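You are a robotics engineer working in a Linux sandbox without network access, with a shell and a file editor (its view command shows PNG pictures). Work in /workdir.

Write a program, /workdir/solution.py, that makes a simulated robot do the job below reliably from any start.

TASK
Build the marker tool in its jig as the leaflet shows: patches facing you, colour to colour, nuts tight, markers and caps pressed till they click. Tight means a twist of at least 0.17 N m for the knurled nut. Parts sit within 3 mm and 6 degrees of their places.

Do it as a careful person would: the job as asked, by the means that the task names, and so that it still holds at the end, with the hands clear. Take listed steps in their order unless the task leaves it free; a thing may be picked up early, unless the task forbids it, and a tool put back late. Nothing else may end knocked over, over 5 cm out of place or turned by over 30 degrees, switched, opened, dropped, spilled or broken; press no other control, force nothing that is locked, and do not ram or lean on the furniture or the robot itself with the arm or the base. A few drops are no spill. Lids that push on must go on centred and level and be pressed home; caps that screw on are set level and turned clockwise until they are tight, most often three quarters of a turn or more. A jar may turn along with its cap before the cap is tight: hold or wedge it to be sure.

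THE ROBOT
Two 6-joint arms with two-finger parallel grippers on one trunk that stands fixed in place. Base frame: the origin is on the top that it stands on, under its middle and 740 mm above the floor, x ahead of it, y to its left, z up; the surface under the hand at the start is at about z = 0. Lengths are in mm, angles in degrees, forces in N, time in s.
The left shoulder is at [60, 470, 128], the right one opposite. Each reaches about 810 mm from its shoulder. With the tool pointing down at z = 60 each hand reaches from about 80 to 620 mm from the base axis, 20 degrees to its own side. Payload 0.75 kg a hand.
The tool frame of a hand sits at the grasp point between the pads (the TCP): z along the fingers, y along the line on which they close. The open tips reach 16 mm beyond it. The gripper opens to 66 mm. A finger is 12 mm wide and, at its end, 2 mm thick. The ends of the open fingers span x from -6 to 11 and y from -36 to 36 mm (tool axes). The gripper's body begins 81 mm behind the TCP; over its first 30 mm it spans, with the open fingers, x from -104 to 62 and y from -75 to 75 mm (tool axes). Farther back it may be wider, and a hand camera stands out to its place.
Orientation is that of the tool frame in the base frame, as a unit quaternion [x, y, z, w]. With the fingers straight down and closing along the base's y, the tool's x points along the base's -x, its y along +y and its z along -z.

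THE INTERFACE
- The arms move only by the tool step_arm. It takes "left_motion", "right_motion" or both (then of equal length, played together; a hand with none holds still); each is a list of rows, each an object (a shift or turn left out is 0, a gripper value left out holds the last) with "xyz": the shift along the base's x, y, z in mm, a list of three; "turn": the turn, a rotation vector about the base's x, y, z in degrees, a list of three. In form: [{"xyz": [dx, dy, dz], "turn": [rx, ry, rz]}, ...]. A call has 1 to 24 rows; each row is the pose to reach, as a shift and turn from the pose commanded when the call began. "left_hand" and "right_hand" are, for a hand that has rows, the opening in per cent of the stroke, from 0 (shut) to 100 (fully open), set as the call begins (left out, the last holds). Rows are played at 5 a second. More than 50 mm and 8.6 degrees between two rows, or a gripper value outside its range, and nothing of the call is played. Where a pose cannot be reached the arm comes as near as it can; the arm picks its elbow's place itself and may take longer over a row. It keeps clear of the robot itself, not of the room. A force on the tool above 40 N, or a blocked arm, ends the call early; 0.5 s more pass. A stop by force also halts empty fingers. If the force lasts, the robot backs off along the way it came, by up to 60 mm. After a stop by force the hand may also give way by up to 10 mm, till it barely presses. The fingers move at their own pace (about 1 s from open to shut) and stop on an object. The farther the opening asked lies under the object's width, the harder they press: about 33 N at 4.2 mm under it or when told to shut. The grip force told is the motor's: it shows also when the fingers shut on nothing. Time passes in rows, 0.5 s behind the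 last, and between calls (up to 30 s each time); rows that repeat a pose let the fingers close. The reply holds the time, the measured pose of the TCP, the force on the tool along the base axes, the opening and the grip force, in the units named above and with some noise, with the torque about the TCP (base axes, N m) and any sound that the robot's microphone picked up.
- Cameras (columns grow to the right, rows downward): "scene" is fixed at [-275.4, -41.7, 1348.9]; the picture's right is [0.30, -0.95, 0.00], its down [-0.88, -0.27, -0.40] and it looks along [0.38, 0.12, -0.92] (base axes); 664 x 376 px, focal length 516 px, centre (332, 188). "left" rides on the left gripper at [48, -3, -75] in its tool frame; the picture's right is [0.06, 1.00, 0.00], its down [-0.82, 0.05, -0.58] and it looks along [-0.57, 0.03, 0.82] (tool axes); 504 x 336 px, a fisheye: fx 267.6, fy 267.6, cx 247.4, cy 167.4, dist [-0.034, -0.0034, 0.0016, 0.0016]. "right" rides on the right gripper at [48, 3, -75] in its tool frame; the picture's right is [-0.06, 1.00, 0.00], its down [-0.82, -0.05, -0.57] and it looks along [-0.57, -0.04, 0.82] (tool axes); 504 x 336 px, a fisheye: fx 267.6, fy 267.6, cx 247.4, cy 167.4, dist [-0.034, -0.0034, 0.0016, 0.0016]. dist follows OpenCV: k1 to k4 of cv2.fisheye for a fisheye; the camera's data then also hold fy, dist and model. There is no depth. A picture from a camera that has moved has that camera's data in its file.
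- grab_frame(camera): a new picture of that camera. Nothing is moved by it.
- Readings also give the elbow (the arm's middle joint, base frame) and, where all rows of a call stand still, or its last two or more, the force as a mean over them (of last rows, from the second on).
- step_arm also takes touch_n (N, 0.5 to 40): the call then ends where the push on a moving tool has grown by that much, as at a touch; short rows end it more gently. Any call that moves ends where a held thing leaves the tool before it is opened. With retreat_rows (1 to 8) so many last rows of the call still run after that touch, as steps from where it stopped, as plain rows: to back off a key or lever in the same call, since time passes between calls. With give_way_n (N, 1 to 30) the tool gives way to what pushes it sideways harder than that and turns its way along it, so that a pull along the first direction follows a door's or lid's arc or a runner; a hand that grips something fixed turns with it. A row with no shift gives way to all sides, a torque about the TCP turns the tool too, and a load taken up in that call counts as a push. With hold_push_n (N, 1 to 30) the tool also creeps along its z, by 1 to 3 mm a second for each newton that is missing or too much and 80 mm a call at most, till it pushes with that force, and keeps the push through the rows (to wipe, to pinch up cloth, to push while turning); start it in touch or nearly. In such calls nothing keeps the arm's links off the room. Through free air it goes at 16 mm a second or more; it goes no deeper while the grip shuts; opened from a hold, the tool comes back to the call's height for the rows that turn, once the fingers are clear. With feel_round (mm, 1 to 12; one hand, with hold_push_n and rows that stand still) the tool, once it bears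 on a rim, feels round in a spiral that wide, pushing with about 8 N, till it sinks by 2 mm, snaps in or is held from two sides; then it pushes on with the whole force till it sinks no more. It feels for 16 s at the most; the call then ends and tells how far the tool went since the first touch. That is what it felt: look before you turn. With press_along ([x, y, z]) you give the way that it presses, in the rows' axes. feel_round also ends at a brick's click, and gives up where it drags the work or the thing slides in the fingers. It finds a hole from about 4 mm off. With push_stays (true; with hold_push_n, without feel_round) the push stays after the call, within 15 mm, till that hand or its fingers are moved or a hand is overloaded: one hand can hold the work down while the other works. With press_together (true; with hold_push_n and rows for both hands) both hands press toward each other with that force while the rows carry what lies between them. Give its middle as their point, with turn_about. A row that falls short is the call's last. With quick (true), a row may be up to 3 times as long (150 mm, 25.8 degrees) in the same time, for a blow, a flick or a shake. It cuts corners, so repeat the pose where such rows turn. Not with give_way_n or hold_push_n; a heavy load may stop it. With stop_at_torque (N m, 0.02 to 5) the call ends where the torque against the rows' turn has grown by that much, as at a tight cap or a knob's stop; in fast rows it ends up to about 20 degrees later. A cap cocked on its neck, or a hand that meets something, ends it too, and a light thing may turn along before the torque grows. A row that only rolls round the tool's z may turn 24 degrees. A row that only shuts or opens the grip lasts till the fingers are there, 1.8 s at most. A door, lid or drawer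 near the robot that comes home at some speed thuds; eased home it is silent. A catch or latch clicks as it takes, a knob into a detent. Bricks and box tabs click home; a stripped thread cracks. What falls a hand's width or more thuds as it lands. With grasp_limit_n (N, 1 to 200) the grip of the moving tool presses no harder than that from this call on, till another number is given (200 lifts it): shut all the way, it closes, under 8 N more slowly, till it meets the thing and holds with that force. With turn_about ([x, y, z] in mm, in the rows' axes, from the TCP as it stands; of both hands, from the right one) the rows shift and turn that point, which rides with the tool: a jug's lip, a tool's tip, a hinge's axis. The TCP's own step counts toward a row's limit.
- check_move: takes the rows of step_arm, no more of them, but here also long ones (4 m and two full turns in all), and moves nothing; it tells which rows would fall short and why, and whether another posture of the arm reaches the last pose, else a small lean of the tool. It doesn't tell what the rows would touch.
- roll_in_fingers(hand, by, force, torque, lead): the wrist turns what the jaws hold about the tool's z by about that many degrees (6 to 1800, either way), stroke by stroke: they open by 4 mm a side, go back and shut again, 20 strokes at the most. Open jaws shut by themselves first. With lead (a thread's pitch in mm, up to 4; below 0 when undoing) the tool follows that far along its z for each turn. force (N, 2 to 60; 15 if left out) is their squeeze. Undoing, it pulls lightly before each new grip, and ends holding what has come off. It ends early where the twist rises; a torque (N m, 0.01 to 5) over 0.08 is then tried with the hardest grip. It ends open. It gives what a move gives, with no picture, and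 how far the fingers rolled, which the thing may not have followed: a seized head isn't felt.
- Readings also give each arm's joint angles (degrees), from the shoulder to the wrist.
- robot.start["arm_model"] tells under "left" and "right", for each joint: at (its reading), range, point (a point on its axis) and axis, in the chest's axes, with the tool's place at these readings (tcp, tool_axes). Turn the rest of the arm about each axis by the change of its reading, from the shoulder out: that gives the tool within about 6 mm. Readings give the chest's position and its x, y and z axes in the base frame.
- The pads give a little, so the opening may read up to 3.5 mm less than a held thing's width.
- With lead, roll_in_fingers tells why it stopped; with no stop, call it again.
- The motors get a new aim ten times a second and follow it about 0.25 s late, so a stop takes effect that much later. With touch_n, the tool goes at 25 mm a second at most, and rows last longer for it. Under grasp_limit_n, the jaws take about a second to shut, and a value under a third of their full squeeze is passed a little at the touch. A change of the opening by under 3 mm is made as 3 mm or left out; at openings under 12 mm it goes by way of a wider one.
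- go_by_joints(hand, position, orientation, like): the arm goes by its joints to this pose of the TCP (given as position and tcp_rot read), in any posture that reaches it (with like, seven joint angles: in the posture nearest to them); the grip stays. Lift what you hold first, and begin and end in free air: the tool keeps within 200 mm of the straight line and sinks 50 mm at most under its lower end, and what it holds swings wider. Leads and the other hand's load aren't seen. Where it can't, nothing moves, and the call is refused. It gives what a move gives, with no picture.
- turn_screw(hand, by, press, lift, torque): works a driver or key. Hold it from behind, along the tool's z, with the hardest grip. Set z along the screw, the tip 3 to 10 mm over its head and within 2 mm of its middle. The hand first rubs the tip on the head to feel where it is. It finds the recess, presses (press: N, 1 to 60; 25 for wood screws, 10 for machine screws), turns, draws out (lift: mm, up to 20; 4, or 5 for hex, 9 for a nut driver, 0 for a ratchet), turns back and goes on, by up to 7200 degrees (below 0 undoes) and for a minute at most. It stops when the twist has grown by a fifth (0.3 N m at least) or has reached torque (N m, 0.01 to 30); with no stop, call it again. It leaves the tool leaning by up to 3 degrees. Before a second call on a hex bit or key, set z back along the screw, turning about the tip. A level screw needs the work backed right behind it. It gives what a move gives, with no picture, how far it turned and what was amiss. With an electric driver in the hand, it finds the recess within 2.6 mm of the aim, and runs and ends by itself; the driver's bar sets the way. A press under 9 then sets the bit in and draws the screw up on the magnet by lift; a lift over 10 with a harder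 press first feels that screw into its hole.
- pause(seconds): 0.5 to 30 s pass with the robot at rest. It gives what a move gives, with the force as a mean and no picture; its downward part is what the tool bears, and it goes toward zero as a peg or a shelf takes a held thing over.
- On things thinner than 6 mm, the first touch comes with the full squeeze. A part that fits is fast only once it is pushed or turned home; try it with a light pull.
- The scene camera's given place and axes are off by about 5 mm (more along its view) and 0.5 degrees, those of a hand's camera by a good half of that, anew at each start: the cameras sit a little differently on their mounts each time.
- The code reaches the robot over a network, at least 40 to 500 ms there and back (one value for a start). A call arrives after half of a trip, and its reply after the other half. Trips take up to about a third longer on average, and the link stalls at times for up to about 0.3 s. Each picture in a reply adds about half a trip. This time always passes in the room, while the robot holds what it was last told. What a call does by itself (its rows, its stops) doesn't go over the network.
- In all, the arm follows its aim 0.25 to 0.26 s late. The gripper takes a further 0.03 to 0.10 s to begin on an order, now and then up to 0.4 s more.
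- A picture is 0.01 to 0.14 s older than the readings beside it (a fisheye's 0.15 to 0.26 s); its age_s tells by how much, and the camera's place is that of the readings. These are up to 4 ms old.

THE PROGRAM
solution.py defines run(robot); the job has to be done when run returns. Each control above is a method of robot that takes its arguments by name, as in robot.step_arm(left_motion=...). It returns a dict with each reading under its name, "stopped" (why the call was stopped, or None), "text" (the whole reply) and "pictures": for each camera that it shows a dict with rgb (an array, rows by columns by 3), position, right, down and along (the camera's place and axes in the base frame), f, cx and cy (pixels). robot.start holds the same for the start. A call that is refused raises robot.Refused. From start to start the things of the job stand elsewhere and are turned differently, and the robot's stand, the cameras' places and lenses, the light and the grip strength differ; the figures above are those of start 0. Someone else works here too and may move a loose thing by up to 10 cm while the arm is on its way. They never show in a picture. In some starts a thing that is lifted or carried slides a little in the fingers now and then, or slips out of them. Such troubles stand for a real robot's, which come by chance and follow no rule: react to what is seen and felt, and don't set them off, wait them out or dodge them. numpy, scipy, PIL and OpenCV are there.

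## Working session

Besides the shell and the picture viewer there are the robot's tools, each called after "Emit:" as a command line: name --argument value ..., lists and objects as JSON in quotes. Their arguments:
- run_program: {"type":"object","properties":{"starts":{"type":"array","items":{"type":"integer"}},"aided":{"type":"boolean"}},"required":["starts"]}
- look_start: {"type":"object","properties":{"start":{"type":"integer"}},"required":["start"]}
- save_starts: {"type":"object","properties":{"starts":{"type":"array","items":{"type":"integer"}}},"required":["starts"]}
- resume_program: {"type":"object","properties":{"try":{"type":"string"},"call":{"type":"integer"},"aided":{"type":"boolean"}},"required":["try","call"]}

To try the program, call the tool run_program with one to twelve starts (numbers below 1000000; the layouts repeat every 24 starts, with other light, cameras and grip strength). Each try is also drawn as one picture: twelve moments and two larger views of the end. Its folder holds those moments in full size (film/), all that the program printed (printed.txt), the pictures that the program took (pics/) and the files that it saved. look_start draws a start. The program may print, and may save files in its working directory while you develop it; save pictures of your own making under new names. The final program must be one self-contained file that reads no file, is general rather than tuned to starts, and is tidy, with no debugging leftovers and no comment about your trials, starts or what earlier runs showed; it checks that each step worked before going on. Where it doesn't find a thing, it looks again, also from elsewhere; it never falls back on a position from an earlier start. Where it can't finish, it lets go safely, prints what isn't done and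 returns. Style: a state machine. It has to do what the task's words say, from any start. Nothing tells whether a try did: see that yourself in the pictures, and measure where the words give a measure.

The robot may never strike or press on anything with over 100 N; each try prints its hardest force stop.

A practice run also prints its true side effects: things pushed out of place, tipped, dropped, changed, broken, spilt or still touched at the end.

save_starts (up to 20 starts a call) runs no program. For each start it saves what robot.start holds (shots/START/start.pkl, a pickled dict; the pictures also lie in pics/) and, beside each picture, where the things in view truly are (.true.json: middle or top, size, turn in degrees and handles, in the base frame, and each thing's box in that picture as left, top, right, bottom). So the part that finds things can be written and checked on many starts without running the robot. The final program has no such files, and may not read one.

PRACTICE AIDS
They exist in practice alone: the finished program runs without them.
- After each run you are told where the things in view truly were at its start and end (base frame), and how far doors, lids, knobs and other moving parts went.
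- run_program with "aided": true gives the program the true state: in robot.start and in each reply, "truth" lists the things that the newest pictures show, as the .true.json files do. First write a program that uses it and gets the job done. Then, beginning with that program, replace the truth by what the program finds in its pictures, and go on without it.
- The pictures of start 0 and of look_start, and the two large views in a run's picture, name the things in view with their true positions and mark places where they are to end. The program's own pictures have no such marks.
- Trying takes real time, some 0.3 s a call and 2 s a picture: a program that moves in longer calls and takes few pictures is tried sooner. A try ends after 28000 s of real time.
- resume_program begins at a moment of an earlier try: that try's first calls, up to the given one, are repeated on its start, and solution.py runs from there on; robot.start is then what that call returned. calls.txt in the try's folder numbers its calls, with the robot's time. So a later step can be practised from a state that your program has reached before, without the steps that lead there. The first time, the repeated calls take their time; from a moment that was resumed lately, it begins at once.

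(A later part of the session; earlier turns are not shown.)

```bash
cd /workdir && cat src/k_cell.py src/d_shapes.py src/f_parts.py
```

```text
# ------------------------------------------------------------------ the cell

PARK = {"left": (300, 470, 260), "right": (300, -470, 260)}
# Place of the tool, heading of the camera, lean and its heading.
SURVEY = {
    "left": [((190, 270, 200), -15, -20, -5), ((180, 140, 210), 0, -25, -20), ((190, 260, 210), 25, 20, -155),
             ((350, 110, 180), 70, 25, -110), ((420, 470, 210), 155, -25, 170), ((340, 420, 210), 25, -25, 30),
             ((260, 440, 220), 15, -20, 0), ((410, 460, 190), 25, 30, -145), ((220, 430, 180), -45, 0, 0),
             ((170, 80, 210), 125, 30, -35), ((390, 280, 210), 165, 20, -20), ((410, 490, 250), -170, 30, 20)],
    "right": [((390, -110, 230), -65, 20, 100), ((390, -40, 200), -35, 25, 130), ((160, 30, 200), 5, 20, 160),
              ((170, -110, 220), 95, -20, 90), ((310, -100, 190), 95, -20, 85), ((320, -180, 190), 100, 5, -55),
              ((350, -170, 200), 160, 20, -35), ((410, -100, 230), -180, 30, -25)],
}


class Cell:
    """The two arms in their room, and what they have found there."""

    def __init__(self, robot):
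        self.robot, self.room = robot, Room()
        self.left, self.right = self.arms = [Arm(self, side) for side in ("left", "right")]
        self.views, self.combings, self.clicks = [], 0, 0
        self.jig = None

    def call(self, name, **arguments):
        reply = getattr(self.robot, name)(**arguments)
        if reply.get("heard"): print("  HEARD", reply["heard"])  # DEV
        self.clicks += any(word in str(reply.get("heard")) for word in ("snap", "click"))
        if "left_position" in reply:
            for arm in self.arms:
                arm.take(reply)
                if arm.load is not None:
                    arm.load.T = arm.T @ arm.hold
        return reply

    def picture(self, arm):
        return View(arm, self.call("grab_frame", camera=arm.side)["pictures"][arm.side])

    def travel(self, arm, q, rest=2, width=None):
        """Goes to joint readings through free air, after the other arm has made room."""
        for other in self.arms:
            if other is not arm and q is not None:
                self.park(other)
        self.go(arm, q, rest, width)

    def park(self, arm):
        if norm(arm.T[:3, 3] - PARK[arm.side]) > 40:
            self.go(arm, reachable(arm, pose(PARK[arm.side], tool_turn(0))), 0)

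    def go(self, arm, q, rest, width=None):
        way = None if q is None else self.room.way(arm, q, max(arm.width, width or 0))
        if way is None:
            raise Trouble(f"the {arm.side} arm has no free way")
        arm.follow(way, rest=rest, width=width)

    def look_from(self, arm, q):
        self.travel(arm, q, width=66 if arm.load is None else None)
        return self.picture(arm)

    def arm_for(self, point):
        return self.left if point[1] > -30 else self.right

    def look_at(self, point, looks, far=150.0, skip=(), slant=5):
        """Views of a point along about the given headings."""
        arm, views = self.arm_for(point), []
        for look in looks:
            q = viewpoint(self.room, arm, point, look, far, skip, slant)
            if q is not None and self.room.way(arm, q, 66, False) is not None:
                views.append(self.look_from(arm, q))
        return views

    def look_over(self):
        """Views of the whole bench, with both hands."""
        views = []
        for arm in self.arms:
            for point, *turns in SURVEY[arm.side]:
                for lift in (0, 50):
                    q = reachable(arm, pose(point + lift * EZ, tool_turn(*turns)))
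                    if q is not None and self.room.clearance(arm, q, 66) > 5 and self.room.way(arm, q, 66, False) is not None:
                        views.append(self.look_from(arm, q))
                        break
        return views

    def comb(self):
        """Closer views of the whole bench, from other sides each time."""
        self.combings += 1
        views = []
        for row, y in enumerate(range(540, -240, -130)):
            for column, x in enumerate((150, 310, 470)[::1 - 2 * (row % 2)]):
                point = np.array([x, y, 0.0])
                swing = wrap(100 * (row + column) + 70 * self.combings, 240)
                views += self.look_at(point, [azimuth(point - self.arm_for(point).shoulder) + swing], 240, self.room.things)
        return views

    def add(self, kind, T, colour=None, shape=None):
        self.room.things.append(Thing(kind, shape or SHAPES[kind], T, colour))
        return self.room.things[-1]

    def survey(self):
        """Looks over the bench with both hands, calibrates the arms and finds the large things."""
        room = self.room
        unknown = [self.add("bench", pose(), shape=Shape([(30, 600, -700, 600, 0, 135)])),
                   self.add("leaflet", pose((455, 200, 0), about(1, 30)), shape=Shape([(0, 10, -260, 260, 0, 330)]))]
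        try:
            self.views = self.look_over()
        finally:
            room.things = [t for t in room.things if t not in unknown]
        points = calibrate(self.arms, self.views)
        for arm in self.arms:
            balance_colours(arm, self.views)
        jig, share = find_big("jig", Chart(self.views, (80, 420, 0, 400)), [], yaws=range(78, 103, 3))
        if share < 0.4:
            raise Trouble("the jig was not found")
        for arm in self.arms:
            arm.fix[14] -= jig[2, 3]
        for view in self.views:
            view.set_pose(shifted(view.T, -jig[2, 3] * EZ))
        self.jig = self.add("jig", flat_pose(*jig[:2, 3], 0, yaw_of(jig) - 180))
        bench = self.jig.T @ flat_pose(0, 0, 0, 90)
        room.wall = place(bench, (0, 436, 0))[1]
        self.add("other kit", bench, shape=Shape([(-60, 215, -900, -405, 0, 80), (250, 420, -900, -535, 0, 260)]))
        room.things.append(find_leaflet(bench, points - jig[2, 3] * EZ, self.views, room.standing()))
        chart = Chart(self.views, step=2.5)
        for kind, yaws in (("marker rack", range(-150, -30, 4)), ("plate rack", range(-150, -30, 4))):
            T, share = find_big(kind, chart, room.standing(), yaws=yaws)
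            if share > 0.35:
                self.add(kind, T)

    def drift(self, view):
        """The small motion from the surveyed jig to the one in a view: what the arm's calibration leaves there."""
        jig = self.jig
        T, share = fit_edges(jig.shape, jig.T, [view], (1, 1, 0.6, 0.1, 0.1, 0.2), self.room.standing(jig), (6, 4, 3, 2, 1, 1))
        return T @ inverse(jig.T) if share > 0.4 else pose()

    @property
    def holes(self):
        return [t.T @ pose((x, 0, 8.5)) for t in self.room.things if t.kind == "marker rack" for x in (-52, 0, 52)]

    def fill_rack(self, markers):
        """Takes markers that did not show to stand in the rack's other holes, till a closer look tells."""
        free = [T for T in self.holes if all(m.T is None or norm(m.T - T) > 5 for m in markers)]
        for marker, T in zip([m for m in markers if m.T is None], free):
            marker.T = T

    def detect(self, lost, views, bounds=BENCH, blanks=()):
        """Looks for lost parts in the views, the plainest kinds first. Blanks are places known to be empty."""
        room, fine, coarse = self.room, Chart(views, bounds, 2.0), Chart(views, bounds, 3.0)
        of = lambda *kinds: [part for part in lost if part.kind in kinds and part.T is None]
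        for part in lost:
            part.T = None
        for part in of("housing"):
            T, share = find_big("housing", fine, room.standing(), yaws=range(0, 180, 4))
            if share > 0.4:
                others = room.standing()
                part.T = max((T, T @ flat_pose(0, 0, 0, 180)), key=lambda T: patches_match(T, views, others))
        for part in of("plate"):
            T, share = find_big("plate", fine, room.standing(), (16.0, 0.0), range(0, 180, 4))
            part.T = T if share > 0.4 else None
        for part in of("marker"):
            shown = [colour_shown(part, T, views, room.standing()) for T in self.holes]
            part.T = self.holes[np.argmax(shown)] if max(shown, default=0) > 0.3 else None
        if of("nut"):
            for part, (found, likeness) in zip(of("nut"), find_nuts(fine, room.standing())):
                part.T = found.T if likeness > 0.5 else None
        for colour, *sought in [(colour, "plunger", "cap", "marker") for colour in COLOURS] + [(None, "spring"), (None, "nut")]:
            wanted = [part for part in of(*sought) if part.colour == colour]
            kinds = sorted({part.kind for part in wanted})
            readings = find_blobs(coarse, kinds, colour, room.standing(), 5 if colour else 10) if wanted else []
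            for found, contrast in readings:
                part = next((part for part in wanted if part.kind == found.kind and part.T is None), None)
                if part is not None and contrast > 0.4 and all(norm(found.middle - p) > 15 for p in blanks):
                    part.T = found.T


# -------------------------------------------------------------------- shapes

EDGE_STEP = 1.0


def stroke(a, b):
    """Points and directions along a straight edge."""
    a, b = np.array(a, float), np.array(b, float)
    count = max(1, round(norm(b - a) / EDGE_STEP))
    return np.c_[a + (b - a) * ((np.arange(count) + 0.5) / count)[:, None], np.tile(unit(b - a), (count, 1))]


def ring(z, r, x=0.0, y=0.0):
    a = np.linspace(0, 2 * np.pi, max(12, round(2 * np.pi * r / EDGE_STEP)), endpoint=False)
    return np.c_[x + r * np.cos(a), y + r * np.sin(a), z + 0 * a, -np.sin(a), np.cos(a), 0 * a]


def outline(*corners):
    return np.vstack([stroke(a, b) for a, b in zip(corners, corners[1:] + corners[:1])])


def box_edges(x0, x1, y0, y1, z0, z1):
    corners = [(x0, y0), (x1, y0), (x1, y1), (x0, y1)]
    return np.vstack([outline(*[(x, y, z) for x, y in corners]) for z in (z0, z1)]
                     + [stroke((x, y, z0), (x, y, z1)) for x, y in corners])


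class Shape:
    """Boxes (x0, x1, y0, y1, z0, z1), cylinders (x, y, z0, z1, r) and further edges marked on them.

    A smooth shape shows no edges but the marked ones; a clear one hides nothing.
    """

    def __init__(self, boxes=(), rounds=(), marks=(), smooth=False, clear=False):
        self.boxes = np.array(boxes, float).reshape(-1, 3, 2)
        self.rounds = np.array(rounds, float).reshape(-1, 5)
        self.clear = clear
        edges = [box_edges(*b) for b in boxes] + [ring(z, r, x, y) for x, y, z0, z1, r in rounds for z in (z0, z1)]
        edges = np.vstack(edges)
        side = unit(np.cross(edges[:, 3:], np.where(np.abs(edges[:, 5:]) > 0.5, EX, EZ)))
        up = np.cross(edges[:, 3:], side)
        inside = sum(self.distance(edges[:, :3] + 0.2 * (a * side + b * up)) < 0 for a in (-1, 1) for b in (-1, 1))
        self.edges = np.vstack([edges[(inside % 2 == 1) & (not smooth)]] + list(marks))
        self.middle = (edges[:, :3].min(0) + edges[:, :3].max(0)) / 2
        self.radius = np.linalg.norm(edges[:, :3] - self.middle, axis=1).max()
        self.hull = edges[inside < 4][::5, :3]
        self.rims = edges[::3, :3]

    def distance(self, points):
        """Signed distance of points from the solid."""
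        p, parts = points[..., None, :], []
        if len(self.boxes):
            out = np.maximum(self.boxes[..., 0] - p, p - self.boxes[..., 1])
            parts.append(np.sqrt((np.maximum(out, 0) ** 2).sum(-1)) + np.minimum(out.max(-1), 0))
        if len(self.rounds):
            x, y, z0, z1, r = self.rounds.T
            a, b = np.hypot(p[..., 0] - x, p[..., 1] - y) - r, np.maximum(z0 - p[..., 2], p[..., 2] - z1)
            parts.append(np.hypot(np.maximum(a, 0), np.maximum(b, 0)) + np.minimum(np.maximum(a, b), 0))
        return np.concatenate(parts, -1).min(-1)

    def hides(self, eye, points, margin=-0.3):
        """Whether the solid, grown by a margin, stands between an eye and each point."""
        hidden = np.zeros(len(points), bool)
        if self.clear:
            return hidden
        d = (points - eye + 1e-7)[:, None]
        if len(self.boxes):
            a, b = (self.boxes[..., 0] - margin - eye) / d, (self.boxes[..., 1] + margin - eye) / d
            first, last = np.minimum(a, b).max(-1), np.maximum(a, b).min(-1)
            hidden |= ((first < last) & (first < 1) & (last > 0)).any(1)
        if len(self.rounds):
            x, y, z0, z1, r = self.rounds.T
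            ex, ey, dx, dy, dz = eye[0] - x, eye[1] - y, d[..., 0], d[..., 1], d[..., 2]
            dd = dx * dx + dy * dy
            mid = -(ex * dx + ey * dy) / dd
            half = np.sqrt(np.maximum(mid * mid - (ex * ex + ey * ey - (r + margin) ** 2) / dd, 0))
            a, b = (z0 - margin - eye[2]) / dz, (z1 + margin - eye[2]) / dz
            first, last = np.maximum(mid - half, np.minimum(a, b)), np.minimum(mid + half, np.maximum(a, b))
            hidden |= ((first < last) & (first < 1) & (last > 0)).any(1)
        return hidden

    def seen_edges(self, eye, stride=1):
        """The edges and the outlines of the cylinders that an eye can see."""
        edges = [self.edges]
        for x, y, z0, z1, r in self.rounds:
            far, toward = math.hypot(eye[0] - x, eye[1] - y), math.atan2(eye[1] - y, eye[0] - x)
            for a in (toward + math.acos(r / far), toward - math.acos(r / far)) if far > 1.5 * r else ():
                edges.append(stroke(*[(x + r * math.cos(a), y + r * math.sin(a), z) for z in (z0, z1)]))
        edges = np.vstack(edges)[::stride]
        return edges[~self.hides(eye, edges[:, :3])]


def turned_shape(*steps, **looks):
    """A part turned about its z axis, from steps (z0, z1, r)."""
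    return Shape(rounds=[(0, 0, *step) for step in steps], **looks)


class Thing:
    def __init__(self, kind, shape, T=None, colour=None):
        self.kind, self.shape, self.T, self.colour = kind, shape, T, colour

    def __str__(self):
        return f"{self.colour} {self.kind}" if self.colour else self.kind

    @property
    def middle(self):
        return place(self.T, self.shape.middle)

    @property
    def axis(self):
        return self.T[:3, 2]

    def distance(self, points):
        return self.shape.distance(place(inverse(self.T), points))

    def hides(self, eye, points, margin=1.0):
        back = inverse(self.T)
        return self.shape.hides(place(back, eye), place(back, points), margin)


# The hand, in the tool's axes. A finger's sections: z, x from, x to, inner face, outer face.
FINGER = np.array([[16, -2.5, 9, 0, 2], [-30, -20, 21, 1.5, 22], [-55, -30, 30, 3, 24], [-80, -22, 22, 3, 24]])
HAND_BALLS = np.array([(x, y, -94, 19) for x in (-18, 12) for y in range(-60, 61, 20)]
                      + [(50, 0, -79, 14), (-86, 0, -108, 29), (-66, 0, -110, 29), (0, 0, -125, 34),
                         (0, -22, -160, 40), (0, 22, -160, 40), (0, 0, -200, 48)], float)


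def finger_points(width, heights, across=(0, 0.5, 1)):
    """Points on both fingers' faces."""
    x0, x1, inner, outer = (np.interp(-np.asarray(heights), -FINGER[:, 0], FINGER[:, k]) for k in (1, 2, 3, 4))
    return np.array([np.vstack([np.c_[x0 + t * (x1 - x0), side * (width / 2 + face), heights]
                                for t in across for face in (inner, outer)]) for side in (-1, 1)])


# --------------------------------------------------------------------- parts

COLOURS = ("orange", "purple", "teal")
ROUND = ("spring", "plunger", "nut", "marker", "cap")
BORES, STUDS = (-30.0, 0.0, 30.0), (-66.0, 66.0)
HOUSING_TOP, PLATE_TOP, SEAT = 80.0, 90.0, 10.0


def jig_shape():
    boxes = [(-109.5, 109.5, -44, 44, 0, 10)]
    for side in (-1, 1):
        span = lambda a, b: sorted((side * a, side * b))
        boxes += [(*span(56, 85), -23.8, 23.8, 10, 74.7), (*span(78.3, 85), -23.8, 23.8, 74.7, 84.5),
                  (*span(56, 78.3), -23.8, -17.4, 74.7, 84.5), (*span(56, 78.3), 17.4, 23.8, 74.7, 84.5)]
    return Shape(boxes, marks=[ring(10, 4.7, x, y) for x in (-98, 98) for y in (-33, 33)])


def spring_wire():
    turns = np.linspace(0, 7.5, 240)
    z = np.interp(turns, (0, 0.9, 6.6, 7.5), (0.7, 1.9, 28.1, 29.3))
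    return np.c_[9.5 * np.cos(2 * np.pi * turns), 9.5 * np.sin(2 * np.pi * turns), z]


def patch(x):
    return outline(*[(x + dx, -17, z) for dx, z in ((-11.4, 51.3), (11.4, 51.3), (11.4, 75.7), (-11.4, 75.7))])


SHAPES = {
    "jig": jig_shape(),
    "marker rack": Shape([(-85, 85, -85, 25, 0, 8.5), (-75, 75, -16, 16, 8.5, 40.5)],
                         [(x, -62, 8.5, 23.5, 4.9) for x in (-52, 0, 52)]),
    "plate rack": Shape([(-90, 90, -90.5, 28.6, 0, 8), (-49, -42, -23, 23, 8, 16), (42, 49, -23, 23, 8, 16)],
                        [(x, -62.6, 8, 20.3, 6.4) for x in (-55, 0, 55)]),
    "housing": Shape([(-78, 78, -17, 17, 64.7, 80), (-46.5, 46.5, -17, 17, 8.3, 64.7)],
                     [(0, 0, 0, 3, 30)] + [(x, 0, 80, 98, 2.3) for x in STUDS],
                     [ring(80, 11.25, x) for x in BORES] + [patch(x) for x in BORES]),
    "plate": Shape([(-78, 78, -17, 17, 0, 10)], (),
                   [ring(10, 10.2, x) for x in BORES] + [ring(10, 3.5, x) for x in STUDS]),
    "spring": turned_shape((0, 30, 10.2), clear=True),
    "plunger": turned_shape((2, 34.5, 10.95), (34.5, 50, 9), marks=[ring(50, 6.1)]),
    "nut": turned_shape((5.8, 14.05, 11.8), (14.05, 16, 11), (0, 5.8, 7), smooth=True, marks=[
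        ring(*circle) for circle in ((0, 3.15), (0, 7), (5.8, 11.8), (14.05, 11.8), (16, 11), (16, 3.15))]),
    "marker": turned_shape((3, 84.5, 5.7), (84.5, 86.3, 7), (86.3, 107.6, 5), (107.6, 117, 2.85), (117, 121, 1.7)),
    "cap": turned_shape((0, 47, 7.4), (47, 49.1, 6.6), marks=[ring(0, 7.35), ring(0, 5.9), ring(49.1, 6.6)], smooth=True),
}
```

```bash
cd /workdir && grep -n "cap" runs/053*/printed.txt | head -20; awk '/^teal cap/,0' runs/053*/printed.txt | cut -c1-170 | head -150
```

```text
284:  inspect teal cap 2 0.93 0.31896349431976717
285:teal cap left aside cost 3.6 lean 90 35.2 35.2
286:  pick teal cap [ 0.02  0.11  0.79  0.22  0.03 -0.52] 0.87
287:  pick teal cap [ 0.1   0.26  0.4   0.28  0.04 -0.13] 0.84
292:[648 t=1206] teal cap
293:  inspect teal cap 2 0.85 0.3348988461379446
294:teal cap left  cost 15.9 lean 65 35.2 27.2
295:  pick teal cap [-0.04  0.48  0.3  -0.05  0.   -0.45] 1.09
296:  pick teal cap [-0.03 -0.25  0.25  0.06  0.   -0.04] 1.04
313:[681 t=1268] teal cap
314:  inspect purple cap 2 0.91 -0.089421420330426
315:purple cap right aside cost 4.9 lean 80 35.2 35.2
316:  pick purple cap [ 0.31  0.32  0.22  0.05 -0.06  0.07] 1.09
317:  pick purple cap [ 0.13  0.1   0.36 -0.14  0.17 -0.06] 1.1
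322:[706 t=1321] purple cap
323:  inspect purple cap 2 0.85 0.1886782218885736
324:purple cap left  cost 15.5 lean 55 35.2 35.2
325:  pick purple cap [ 0.13 -0.57  1.37 -0.   -0.18 -0.12] 1.08
326:  pick purple cap [-0.05 -0.13 -0.01  0.   -0.04  0.01] 1.05
336:trouble: the purple cap does not go in
teal cap left aside cost 3.6 lean 90 35.2 35.2
  pick teal cap [ 0.02  0.11  0.79  0.22  0.03 -0.52] 0.87
  pick teal cap [ 0.1   0.26  0.4   0.28  0.04 -0.13] 0.84
  grip 14.6 [-0.37  0.88 -0.02  0.05  0.24  0.34]
  hold [ 0.18 -0.62  0.05 -0.01 -0.29 -1.27] 0.78 14.4
  hold [ 0.08  0.08  0.44 -0.   -0.56 -0.31] 0.59 14.4
  sink -0.3 [ 0.45  0.13  0.76 -0.29 -0.09  0.07] [-4.7  6.3  3.3]
[648 t=1206] teal cap
  inspect teal cap 2 0.85 0.3348988461379446
teal cap left  cost 15.9 lean 65 35.2 27.2
  pick teal cap [-0.04  0.48  0.3  -0.05  0.   -0.45] 1.09
  pick teal cap [-0.03 -0.25  0.25  0.06  0.   -0.04] 1.04
  grip 14.2 [ 0.04 -0.07  0.29  0.09  0.05  0.03]
  hold [-0.55 -0.04 -0.55  0.06  0.26 -0.13] 0.8 14.2
  hold [-0.55  0.13 -0.28 -0.19  0.17  0.4 ] 0.65 14.2
  anchor [0. 0. 0.] [ 0.16  0.15 -0.34] 0.22 4.04
  hold [-0.57  0.21 -0.28 -0.23  0.17  0.48] 0.65 14.2
  anchor [0. 0. 0.] [-0.07  0.47 -0.07] 0.21 4.04
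  sink 26.0 [ 0.2  -0.02 25.   -0.07  0.05 -0.11] [0.6 0.  3.9]
  aligned [-0.25  0.28 -0.4 ] [ 0.03  0.57 -0.25]
  enter 15.0 [ 0.17 -0.17 14.44  0.65  1.38 -0.28] [-5.6  3.9  0.8]
  sink 10.0 [-0.26  0.77  9.6   0.16  0.11 -0.03] [ 7.  -4.9 -1.3]
  sink 4 [ 0.07  1.59  4.14  0.21 -0.05 -0.21] [ 0.1 -1.   3.4]
  sink -1 [ 0.03  1.03 -0.86  0.05  0.01 -0.27] [1.9 0.3 3.4]
  press 10 [-0.97 -1.15 -1.74 -0.32  0.7  -0.08] [-0.05  0.55 12.35] None
  HEARD snap
  press 16 [-1.66 -0.94 -2.71 -0.13  0.98  0.05] [-0.75  1.44 15.89] None
  check [-0.2   0.84 -1.98 -0.34 -0.    0.  ] 0.77
[681 t=1268] teal cap
  inspect purple cap 2 0.91 -0.089421420330426
purple cap right aside cost 4.9 lean 80 35.2 35.2
  pick purple cap [ 0.31  0.32  0.22  0.05 -0.06  0.07] 1.09
  pick purple cap [ 0.13  0.1   0.36 -0.14  0.17 -0.06] 1.1
  grip 14.4 [ 0.4   0.39 -0.12 -0.1  -0.03 -0.05]
  hold [-0.36  1.09 -1.3  -0.19  1.15  0.9 ] 0.83 14.4
  hold [-0.37  0.98 -1.27 -0.15  1.12  0.71] 0.82 14.4
  sink -0.3 [ 1.59  0.2   1.26  0.09 -0.   -0.12] [ 3.1  3.5 10.7]
[706 t=1321] purple cap
  inspect purple cap 2 0.85 0.1886782218885736
purple cap left  cost 15.5 lean 55 35.2 35.2
  pick purple cap [ 0.13 -0.57  1.37 -0.   -0.18 -0.12] 1.08
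  pick purple cap [-0.05 -0.13 -0.01  0.   -0.04  0.01] 1.05
  grip 14.1 [-0.38  0.14 -0.33  0.08 -0.31 -0.03]
  hold [-0.5   0.33  0.85 -0.24 -0.9   0.36] 0.77 14.1
  hold [-0.45  0.24  0.99 -0.27 -0.95  0.41] 0.64 14.1
  anchor [0. 0. 0.] [-1.51  0.94 -0.29] 0.31 4.28
  hold [-0.38  0.29  0.94 -0.26 -0.79  0.39] 0.62 14.1
  anchor [0. 0. 0.] [-1.68  0.41  0.02] 0.28 4.28
  sink 26.0 [ 1.71 -0.48 26.89 -0.04  0.1   0.28] [0.8 1.8 4.6]
  aligned [ 0.2  -0.11 -0.07] [ 0.14 -0.   -0.53]
  enter 15.0 [ 1.62 -2.84 18.7   0.12  1.29 -0.26] [-4.4  2.5  4.8]
trouble: the purple cap does not go in
  hold [-0.41  0.14  1.   -0.23 -0.86  0.34] 0.63 14.1
  anchor [0. 0. 0.] [ 0.51  0.73 -0.49] 0.39 4.32
  hold [-0.43  0.03  1.   -0.19 -0.94  0.28] 0.66 14.1
  anchor [0. 0. 0.] [ 0.33  0.32 -0.68] 0.36 4.68
  sink 26.0 [ 0.3  -0.07 25.86 -0.13 -0.18 -0.04] [0.  0.5 5. ]
  aligned [ 0.13 -0.3   0.22] [-0.08 -0.19 -0.7 ]
  enter 15.0 [ 1.38 -3.24 19.3  -0.12  0.77 -0.55] [-4.1  3.   5.1]
trouble: the purple cap does not go in
  hold [-0.48  0.04  1.05 -0.11 -1.    0.16] 0.61 14.1
  anchor [0. 0. 0.] [-1.49  0.84 -0.36] 0.31 4.27
  hold [-0.38  0.15  0.92 -0.15 -0.81  0.23] 0.62 14.1
  anchor [0. 0. 0.] [-1.84  0.32  0.08] 0.26 4.27
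  sink 26.0 [-0.05  0.07 25.95 -0.01 -0.22  0.17] [1.1 1.2 4.6]
  aligned [ 0.36 -0.21  0.93] [0.31 0.25 0.18]
  enter 15.0 [ 1.32 -2.27 18.47  0.51  1.31  0.26] [-5.4  3.1  2.5]
trouble: the purple cap does not go in
  hold [-0.41 -0.    0.99 -0.13 -0.88  0.19] 0.63 14.1
  anchor [0. 0. 0.] [-1.64  1.24 -0.47] 0.31 4.49
  hold [-0.37  0.19  0.9  -0.09 -0.78  0.13] 0.6 14.1
  anchor [0. 0. 0.] [-1.72  0.48 -0.1 ] 0.27 4.49
  sink 26.0 [ 1.01 -0.34 26.2   0.12 -0.13 -0.01] [1.5 1.9 5.1]
  aligned [-0.23  0.08 -0.34] [ 0.25  0.19 -0.37]
  enter 15.0 [ 0.47 -0.63 14.52  1.09  1.34 -0.47] [-5.   2.5  0.2]
  sink 10.0 [-0.18 -0.88 10.58 -0.1   0.24  0.24] [ 8.1 -4.4  0.5]
  sink 4 [-0.4  -0.87  4.02 -0.17  0.03 -0.02] [0.1 0.6 3.8]
  sink -1 [-0.57 -0.31 -0.02 -0.13 -0.01  0.06] [1.4 0.8 4.2]
  press 10 [-0.37 -1.28 -1.01 -0.23  0.3   0.28] [ 1.58  1.28 11.89] None
  press 16 [-0.73 -1.52 -1.3  -0.42  0.66  0.39] [-3.24  0.58 15.12] None
  HEARD snap
  press 22 [-0.39 -1.43 -2.22 -0.3   0.75  0.42] [ 0.89  1.42 20.92] None
  check [ 1.6  -0.31  0.77 -0.05  0.66 -0.  ] 0.32
[776 t=1444] purple cap
  inspect orange cap 2 0.95 0.22868840071813798
orange cap right aside cost 4.4 lean 90 35.2 35.2
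  pick orange cap [-0.62 -0.49 -1.29 -0.04  0.09  0.15] 0.96
  pick orange cap [ 0.04 -0.1   0.17  0.05 -0.11  0.05] 1.02
  grip 14.4 [-0.78  0.28  0.75 -0.25 -0.07  0.24]
  hold [ 1.23  0.47  0.25  0.   -0.21 -0.22] 0.74 14.4
  hold [ 1.14  0.24  0.35 -0.   -0.14 -0.6 ] 0.7 14.4
  sink -0.3 [-0.01  0.59  1.11 -0.06  0.19 -0.21] [ 0.5 -0.2  8.8]
[803 t=1506] orange cap
  inspect orange cap 2 0.94 0.17185255094595375
orange cap left  cost 15.0 lean 55 35.2 35.2
  pick orange cap [-0.25 -0.61  1.26  0.   -0.01  0.12] 1.03
  pick orange cap [-0.03  0.01 -0.23 -0.   -0.02 -0.04] 1.09
  grip 14.2 [-0.63 -0.81  0.2   0.52  0.33  0.06]
  hold [ 0.12 -0.39  0.22  0.34 -0.31 -0.51] 0.8 14.2
  hold [ 0.24 -0.26  0.32  0.24 -0.14 -0.36] 0.66 14.2
  anchor [0. 0. 0.] [-0.88  1.35 -0.6 ] 0.4 4.16
  hold [ 0.24 -0.16  0.26  0.1  -0.15 -0.14] 0.64 14.2
  anchor [0. 0. 0.] [-0.81  1.05 -0.81] 0.31 4.16
  sink 26.0 [ 0.48  0.41 26.68  0.04 -0.16 -0.16] [0.8 1.1 4.1]
  aligned [-0.06  0.25  0.15] [-0.23  0.18 -1.29]
  enter 15.0 [ 0.84 -2.06 19.24 -0.44  1.47 -1.16] [-5.6  2.2  5.9]
trouble: the orange cap does not go in
  hold [ 0.21 -0.13  0.2   0.05 -0.18 -0.08] 0.67 14.2
  anchor [0. 0. 0.] [0. 0. 0.] 0.2 4.23
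  hold [ 0.24 -0.06  0.21  0.   -0.17 -0.01] 0.68 14.2
  anchor [0. 0. 0.] [0. 0. 0.] 0.19 4.23
  sink 26.0 [ 1.02  0.76 26.62 -0.   -0.08 -0.09] [1.2 1.1 4.9]
  aligned [0.12 0.31 0.71] [-0.01  0.73 -0.17]
  enter 15.0 [ 0.98 -1.45 18.77  0.14  1.99  0.11] [-3.   2.1  6. ]
trouble: the orange cap does not go in
  hold [ 0.24 -0.05  0.24  0.02 -0.16 -0.03] 0.68 14.2
  anchor [0. 0. 0.] [0. 0. 0.] 0.19 4.13
  hold [ 0.28  0.02  0.14 -0.04 -0.12  0.05] 0.68 14.2
  anchor [0. 0. 0.] [0. 0. 0.] 0.19 4.17
  sink 26.0 [-0.32  0.07 25.54 -0.03 -0.12  0.18] [1.1 0.1 4.4]
  aligned [ 0.19 -0.18  0.51] [0.26 0.45 0.18]
  enter 15.0 [ 1.03 -2.35 18.67  0.41  1.83  0.3 ] [-4.5  2.7  5.1]
trouble: the orange cap does not go in
  hold [ 0.25 -0.01  0.24  0.02 -0.18 -0.03] 0.68 14.2
  anchor [0. 0. 0.] [0. 0. 0.] 0.18 3.97
  hold [ 0.28  0.07  0.19 -0.07 -0.12  0.11] 0.65 14.2
  anchor [0. 0. 0.] [0. 0. 0.] 0.17 4.33
  sink 26.0 [ 0.52  0.93 26.47  0.13 -0.31 -0.16] [1.6 1.2 4.7]
  aligned [0.11 0.1  0.18] [ 0.02  0.8  -0.1 ]
  enter 15.0 [ 0.93 -1.55 18.64  0.33  1.98  0.11] [-3.7  1.   3.7]
trouble: the orange cap does not go in
  hold [ 0.28  0.01  0.19 -0.02 -0.12  0.02] 0.7 14.2
  anchor [0. 0. 0.] [0. 0. 0.] 0.18 4.14
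  hold [ 0.27  0.04  0.26  0.   -0.13 -0.01] 0.67 14.2
  anchor [0. 0. 0.] [-0.63  1.19 -0.79] 0.26 4.14
  sink 26.0 [-0.34  0.24 26.22  0.16 -0.14 -0.11] [ 0.3 -1.8  4. ]
  aligned [ 0.16 -0.01  1.19] [ 0.45  0.44 -0.11]
  enter 15.0 [ 1.2  -2.9  19.1   0.31  2.13  0.29] [-5.8  3.8  5.4]
trouble: the orange cap does not go in
  hold [ 0.24  0.07  0.24 -0.05 -0.15  0.07] 0.7 14.2
  anchor [0. 0. 0.] [0. 0. 0.] 0.2 4.39
  hold [ 0.28  0.11  0.18 -0.09 -0.12  0.13] 0.68 14.2
  anchor [0. 0. 0.] [0. 0. 0.] 0.16 4.39
  sink 26.0 [ 0.08 -0.27 26.82  0.05  0.1  -0.09] [1.1 0.4 3.8]
  aligned [ 0.32 -0.18  0.18] [ 0.03  0.3  -0.83]
  enter 15.0 [ 1.78 -2.58 18.75 -0.02  1.51 -0.76] [-7.3  2.7  5.5]
trouble: the orange cap does not go in
  hold [ 0.26  0.03  0.25 -0.02 -0.14  0.03] 0.7 14.2
  anchor [0. 0. 0.] [ 0.69 -0.39 -0.05] 0.21 4.26
  hold [ 0.27  0.11  0.19 -0.08 -0.11  0.11] 0.67 14.2
```

```bash
cd /workdir && cat dev/off.py && cat src/e_fit.py && ls runs/053*/ | head -60 && ls runs/053*/pics | tail -30
```

```text
import sys,pickle,glob,time,types
import numpy as np
np.set_printoptions(suppress=True,precision=2,linewidth=170)
SRC=''.join(open(f).read() for f in sorted(glob.glob('/workdir/src/*.py')))
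import os; open('/workdir/dev/prog.%d'%os.getpid(),'w').write(SRC); os.replace('/workdir/dev/prog.%d'%os.getpid(),'/workdir/dev/prog.py'); sys.path.insert(0,'/workdir/dev'); sys.dont_write_bytecode=True
import prog; from prog import *
def load(name):
    D=pickle.load(open(f'/workdir/runs/{name}/log.pkl','rb'))
    cell=types.SimpleNamespace(robot=types.SimpleNamespace(start=D['start']))
    arms=[Arm(cell,h) for h in('left','right')]; views=[]
    for n,(c,k,r) in enumerate(D['log']):
        if 'left_position' in r:
            for a in arms: a.take(r)
        if c=='grab_frame' and k['camera']!='scene':
            v=View(arms[k['camera']=='right'],r['pictures'][k['camera']]); v.call=n+1; v.truth=r.get('truth'); views.append(v)
    return arms,views,D
def sheet(ims,cols,f='/workdir/v/a.png'):
    w=max(i.shape[1] for i in ims);h=max(i.shape[0] for i in ims); M=np.zeros((h*((len(ims)+cols-1)//cols),w*cols,3),np.uint8)
    for k,i in enumerate(ims): M[(k//cols)*h:(k//cols)*h+i.shape[0],(k%cols)*w:(k%cols)*w+i.shape[1]]=i if i.ndim==3 else i[...,None]
    cv2.imwrite(f,M[...,::-1])
def ortho(views,o,ex,ey,w,h,s=5,mincos=0.5,grid=10,gain=1.6):
    o,ex,ey=map(lambda a:np.array(a,float),(o,ex,ey)); n=np.cross(ex,ey)
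    u,v=np.meshgrid((np.arange(int(w*s))+.5)/s-w/2,h/2-(np.arange(int(h*s))+.5)/s); P=o+u[...,None]*ex+v[...,None]*ey
    L=[sample(V.rgb,V.project(P),cv2.INTER_CUBIC) for V in views if unit(V.eye-o)@n>mincos]
    A=(255*np.clip(np.median(L,0)*gain/255,0,1)**0.75).astype(np.uint8)
    for x in np.arange(-(w//2//grid)*grid,w/2,grid):
        for y in np.arange(-(h//2//grid)*grid,h/2,grid): cv2.circle(A,(int((x+w/2)*s),int((h/2-y)*s)),1+int(x==0 and y==0),(255,255,0) if x and y else (255,0,0),-1)
    return A
def load19():
    arms,views,D=load('009_start19'); fixes,Ts=pickle.load(open('/workdir/dev/c19.pkl','rb'))
    for a,f in zip(arms,fixes): a.fix[:]=f
    for v in views: v.locate()
    for v,T in zip(views,Ts): v.set_pose(T)
    return arms,views,D
def crop(v,p,r=45,s=4,gain=1.7):
    u=v.project(p) if len(p)==3 else np.array(p); M=np.array([[-s,0,(r+u[0])*s],[0,-s,(r+u[1])*s]])
    A=cv2.warpAffine(v.rgb,M,(2*r*s,2*r*s),flags=cv2.INTER_CUBIC)
    return (255*np.clip(A*gain/255,0,1)**0.75).astype(np.uint8),M
import os
def cal(name,n=None):
    arms,views,D=load(name); f=f'/workdir/runs/{name}/cal.pkl'; views=views[:n]
    if not os.path.exists(f):
        use=[a for a in arms if any(v.arm is a for v in views)]
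        pts=calibrate(use,views); pickle.dump(([a.fix for a in arms],[v.T for v in views],pts),open(f,'wb'))
    fixes,Ts,pts=pickle.load(open(f,'rb'))
    for a,x in zip(arms,fixes): a.fix[:]=x
    for v,T in zip(views,Ts): v.locate(); v.set_pose(T)
    return arms,views,pts
RUNS=['010_start%d'%s for s in(29,32,41,47,33,36)]
def big(r): return [Thing(k,SHAPES[k],T) for k,T in pickle.load(open(f'/workdir/runs/{r}/big.pkl','rb'))]
def to_mine(r):
    from truth import truth
    TR=truth(int(r.split('start')[1])); B={t.kind:t for t in big(r)}
    a=np.array([[t for t in TR if t['name'].endswith(n)][0]['centre'][:2] for n in('housing','plate','orange marker')]); b=np.array([B[k].T[:2,3] for k in('housing','plate','marker rack')])
    A,Bc=a-a.mean(0),b-b.mean(0); th=np.arctan2((A[:,0]*Bc[:,1]-A[:,1]*Bc[:,0]).sum(),(A*Bc).sum()); R=about(2,np.degrees(th))
    T=pose(np.r_[b.mean(0),0]-R@np.r_[a.mean(0),0],R)
    for t in TR: t['p']=place(T,t['centre'])
    return TR
import pickle as _pk
class _U(_pk.Unpickler):
    def persistent_load(s,k):
        return None if k=='robot' else {} if k=='cache' else SHAPES[k[6:]] if k.startswith('shape:') else getattr(prog,k[6:])
def state(run,n): return _U(open('/workdir/runs/%s/state%d.pkl'%(run,n),'rb')).load()
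def log(run): return pickle.load(open(f'/workdir/runs/{run}/log.pkl','rb'))
def trace(run,a=0,b=None,side='left'):
    D=log(run); L=Linkage(side); k0=side=='right'; G=D['log']
    for i,(n,k,r) in list(enumerate(G))[a:b]:
        if side+'_position' not in r or n=='grab_frame': print(D['first']+i+1,n); continue
        T=pose(r[side+'_position'],Rotation.from_quat(r[side+'_tcp_rot']).as_matrix()); q=L.refine(np.delete(np.array(r[side+'_joint angles'],float),2),T)
        aim=G[min(i+1,len(G)-1)][2]['_arms'][k0]['aim_q']; L.fix=r['_arms'][k0]['fix']
        print(D['first']+i+1,n[:4],len(k.get(side+'_motion',[])),L.tool(q)[:3,3],'d',twist_between(T,L.nominal(aim)).round(1),'dq',aim-q,'F',np.array(r.get(side+'_mean force',r[side+'_force'])),r[side+'_width'],r['stopped'] or '')
def pics(run,calls=None):
    D=log(run); return [list(r['pictures'].values())[0]['rgb'] for i,(n,k,r) in enumerate(D['log']) if n=='grab_frame' and (calls is None or D['first']+i+1 in calls)]
def bright(i,g=1.7): return (255*np.clip(i*g/255,0,1)**0.75).astype(np.uint8)
def plot(curves,w=420,h=320,title=''):
    A=np.full((h,w,3),255,np.uint8); al=np.vstack([np.c_[x,y] for x,y in curves]); lo,hi=al.min(0),al.max(0); hi=np.maximum(hi,lo+1e-6)
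    f=lambda p:np.c_[20+(p[:,0]-lo[0])/(hi[0]-lo[0])*(w-40),h-20-(p[:,1]-lo[1])/(hi[1]-lo[1])*(h-50)].astype(np.int32)
    for k,(x,y) in enumerate(curves):
        P=f(np.c_[x,y]); col=[(200,0,0),(0,130,0),(0,0,220),(200,120,0),(150,0,150),(0,150,150)][k%6]; cv2.polylines(A,[P],False,col,1,cv2.LINE_AA)
        for p in P: cv2.circle(A,tuple(map(int,p)),2,col,-1)
    cv2.putText(A,'%s x %.2f..%.2f y %.2f..%.2f'%(title,lo[0],hi[0],lo[1],hi[1]),(5,15),0,0.45,(0,0,0),1,cv2.LINE_AA); return A
def views_of(run,c):
    """views of a run's pictures, by call number, with the calibration of cell c"""
    D=log(run); out={}
    for i,(n,k,r) in enumerate(D['log']):
        if 'left_position' in r:
            for a in c.arms: a.take(r)
        if n=='grab_frame': out[D['first']+i+1]=View(c.arms[k['camera']=='right'],r['pictures'][k['camera']])
    return out
def drawn(v,th,r=45,s=4,gain=1.7,T=None):
    T=th.T if T is None else T; A,M=crop(v,place(T,th.shape.middle),r,s,gain)
    for u in edge_samples(v,th.shape,T,spacing=2.5)[1]: cv2.circle(A,tuple(int(x) for x in M@np.r_[u,1]),1,(255,0,0),-1)
    return A


# ------------------------------------------------------------- fitting edges

def open_mask(view):
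    """The pixels that show neither the fingers nor the lens's rim."""
    if "open" not in view.cache:
        mask = view.lens_mask().astype(np.uint8)
        back = inverse(view.arm.true_mount())
        for finger in finger_points(view.width, np.linspace(16, -68, 20), (0, 0.5, 1)):
            uv = view.pixels(place(back, finger))
            for a in range(19):
                cv2.fillConvexPoly(mask, cv2.convexHull(np.vstack([uv[a::20], uv[a + 1::20]]).astype(np.int32)), 0)
        view.cache["open"] = cv2.erode(mask, np.ones((7, 7)), borderType=cv2.BORDER_CONSTANT, borderValue=0)
    return view.cache["open"]


def in_sight(view, points, others=(), margin=1.0):
    """Where points show in a view, and which of them nothing hides."""
    uv = view.project(points)
    seen = sample(open_mask(view), uv, cv2.INTER_NEAREST) > 0
    for other in others:
        if seen.any() and lies_between(other, view.eye, points[seen]):
            seen[seen] = ~other.hides(view.eye, points[seen], margin)
    return uv, seen


def lies_between(thing, eye, points):
    reach, to = points - eye, thing.middle - eye
    along = np.clip(reach @ to / (reach ** 2).sum(1), 0, 1)
    return ((reach * along[:, None] - to) ** 2).sum(1).min() < (thing.shape.radius + 3) ** 2


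def edge_map(view):
    """How strong an edge each pixel has, in units of the grain, as a vector of twice its direction."""
    if "edges" not in view.cache:
        rgb = view.rgb.astype(np.float32)
        grey = rgb.mean(2, keepdims=True)
        image = cv2.GaussianBlur(grey + 1.6 * (rgb - grey), (0, 0), 0.7)
        gx, gy = cv2.Scharr(image, -1, 1, 0), cv2.Scharr(image, -1, 0, 1)
        field = np.dstack([(gx * gx - gy * gy).sum(2), 2 * (gx * gy).sum(2)])
        grain = np.percentile(np.hypot(field[..., 0], field[..., 1])[open_mask(view) > 0], 35)
        view.cache["edges"] = field / np.float32(grain)
    return view.cache["edges"]


def edge_samples(view, shape, T, others=(), spacing=2.5):
    """A shape's visible edge points: where they are, where they show, and the normals there."""
    eye = place(inverse(T), view.eye)
    edges = shape.seen_edges(eye, max(1, int(spacing * norm(eye - shape.middle) / view.f / EDGE_STEP)))
    points = place(T, edges[:, :3])
    uv, seen = in_sight(view, points, others)
    points, uv = points[seen], uv[seen]
    along = view.project(points + 0.1 * edges[seen, 3:] @ T[:3, :3].T) - uv
    long = np.hypot(*along.T) > 0.03 * view.f / norm(eye - shape.middle)
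    return points[long], uv[long], unit(along[long, ::-1] * (1, -1))


def across(field, uv, normals):
    """The strength of the edges at uv that lie across the normals."""
    values = sample(field, uv)
    nx, ny = normals[..., 0], normals[..., 1]
    return values[..., 0] * (nx * nx - ny * ny) + values[..., 1] * 2 * nx * ny


def nearest_edges(view, uv, normals, reach):
    """For each sample, the distance along its normal to the likeliest edge, and how clear that is."""
    steps = np.arange(-math.ceil(2 * reach) - 2, math.ceil(2 * reach) + 3.0)
    places = uv[:, None] + steps[:, None] * normals[:, None]
    along = normals[:, None, ::-1] * (1.0, -1.0)
    strength = np.maximum(sum(across(edge_map(view), places + k * along, normals[:, None]) for k in (-1, 0, 1)) / 3, 0)
    strength = np.sqrt(strength) * sample(open_mask(view), places, cv2.INTER_NEAREST)
    before, here, after = strength[:, :-2], strength[:, 1:-1], strength[:, 2:]
    peak = (here >= before) & (here > after)
    offset = steps[1:-1] + np.clip(0.5 * (after - before) / np.maximum(2 * here - before - after, 1e-6), -0.5, 0.5)
    clear = peak * here ** 2 / (here ** 2 + 10) * (0.5 + 0.5 * here / (here.max(1, keepdims=True) + 1e-6))
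    best = (np.arange(len(uv)), (clear * np.exp(-0.5 * (offset / reach) ** 2)).argmax(1))
    return offset[best], clear[best]


def fit_edges(shape, T, views, spread, others=(), reaches=(4, 3, 2, 1.5, 1, 1), axes=None, about=None):
    """Moves a shape from T until its edges lie on those of the views.

    spread is how far T may be off: shift and turn about the given axes.
    Returns the pose, and the share of its edges that were found.
    """
    axes = np.kron(np.eye(2), np.eye(3) if axes is None else axes)
    about = place(T, shape.middle if about is None else about)
    first, moved, share = T, np.zeros(6), 0.0
    for reach in reaches:
        A, b = np.diag(np.asarray(spread, float) ** -2), -moved / np.square(spread)
        found = count = 0
        for view in views:
            points, uv, normals = edge_samples(view, shape, T, others)
            if len(points) < 4:
                continue
            offset, clear = nearest_edges(view, uv, normals, reach)
            shift = np.stack([((view.project(points + 0.01 * e) - uv) * normals).sum(1) * 100 for e in np.eye(3)], 1)
            J = np.c_[shift, np.radians(np.cross(points - about - axes[:3, :3] @ moved[:3], shift))] @ axes
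            weight = clear / (1 + (offset / reach) ** 2) ** 2
            weight *= 2 / reach / (1 + weight.sum() / 150)
            A += J.T @ (J * weight[:, None])
            b += J.T @ (weight * offset)
            found, count = found + (clear * np.exp(-0.5 * (offset / 0.9) ** 2)).sum(), count + len(points)
        moved += np.linalg.solve(A, b)
        T, share = twisted(first, axes @ moved, about), found / (count + 10)
    return T, share
calls.txt
film
film.png
log.pkl
pics
printed.txt
solution.py
state105.pkl
state136.pkl
state170.pkl
state206.pkl
state240.pkl
state271.pkl
state294.pkl
state323.pkl
state349.pkl
state436.pkl
state45.pkl
state454.pkl
state539.pkl
state567.pkl
state598.pkl
state626.pkl
state648.pkl
state681.pkl
state706.pkl
state73.pkl
state776.pkl
state803.pkl
880_left.json
880_left.png
884_left.json
884_left.png
886_left.json
886_left.png
896_left.json
896_left.png
898_left.json
898_left.png
910_left.json
910_left.png
912_left.json
912_left.png
919_left.json
919_left.png
921_left.json
921_left.png
930_left.json
930_left.png
932_left.json
932_left.png
939_left.json
939_left.png
941_left.json
941_left.png
951_left.json
951_left.png
953_left.json
953_left.png
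```

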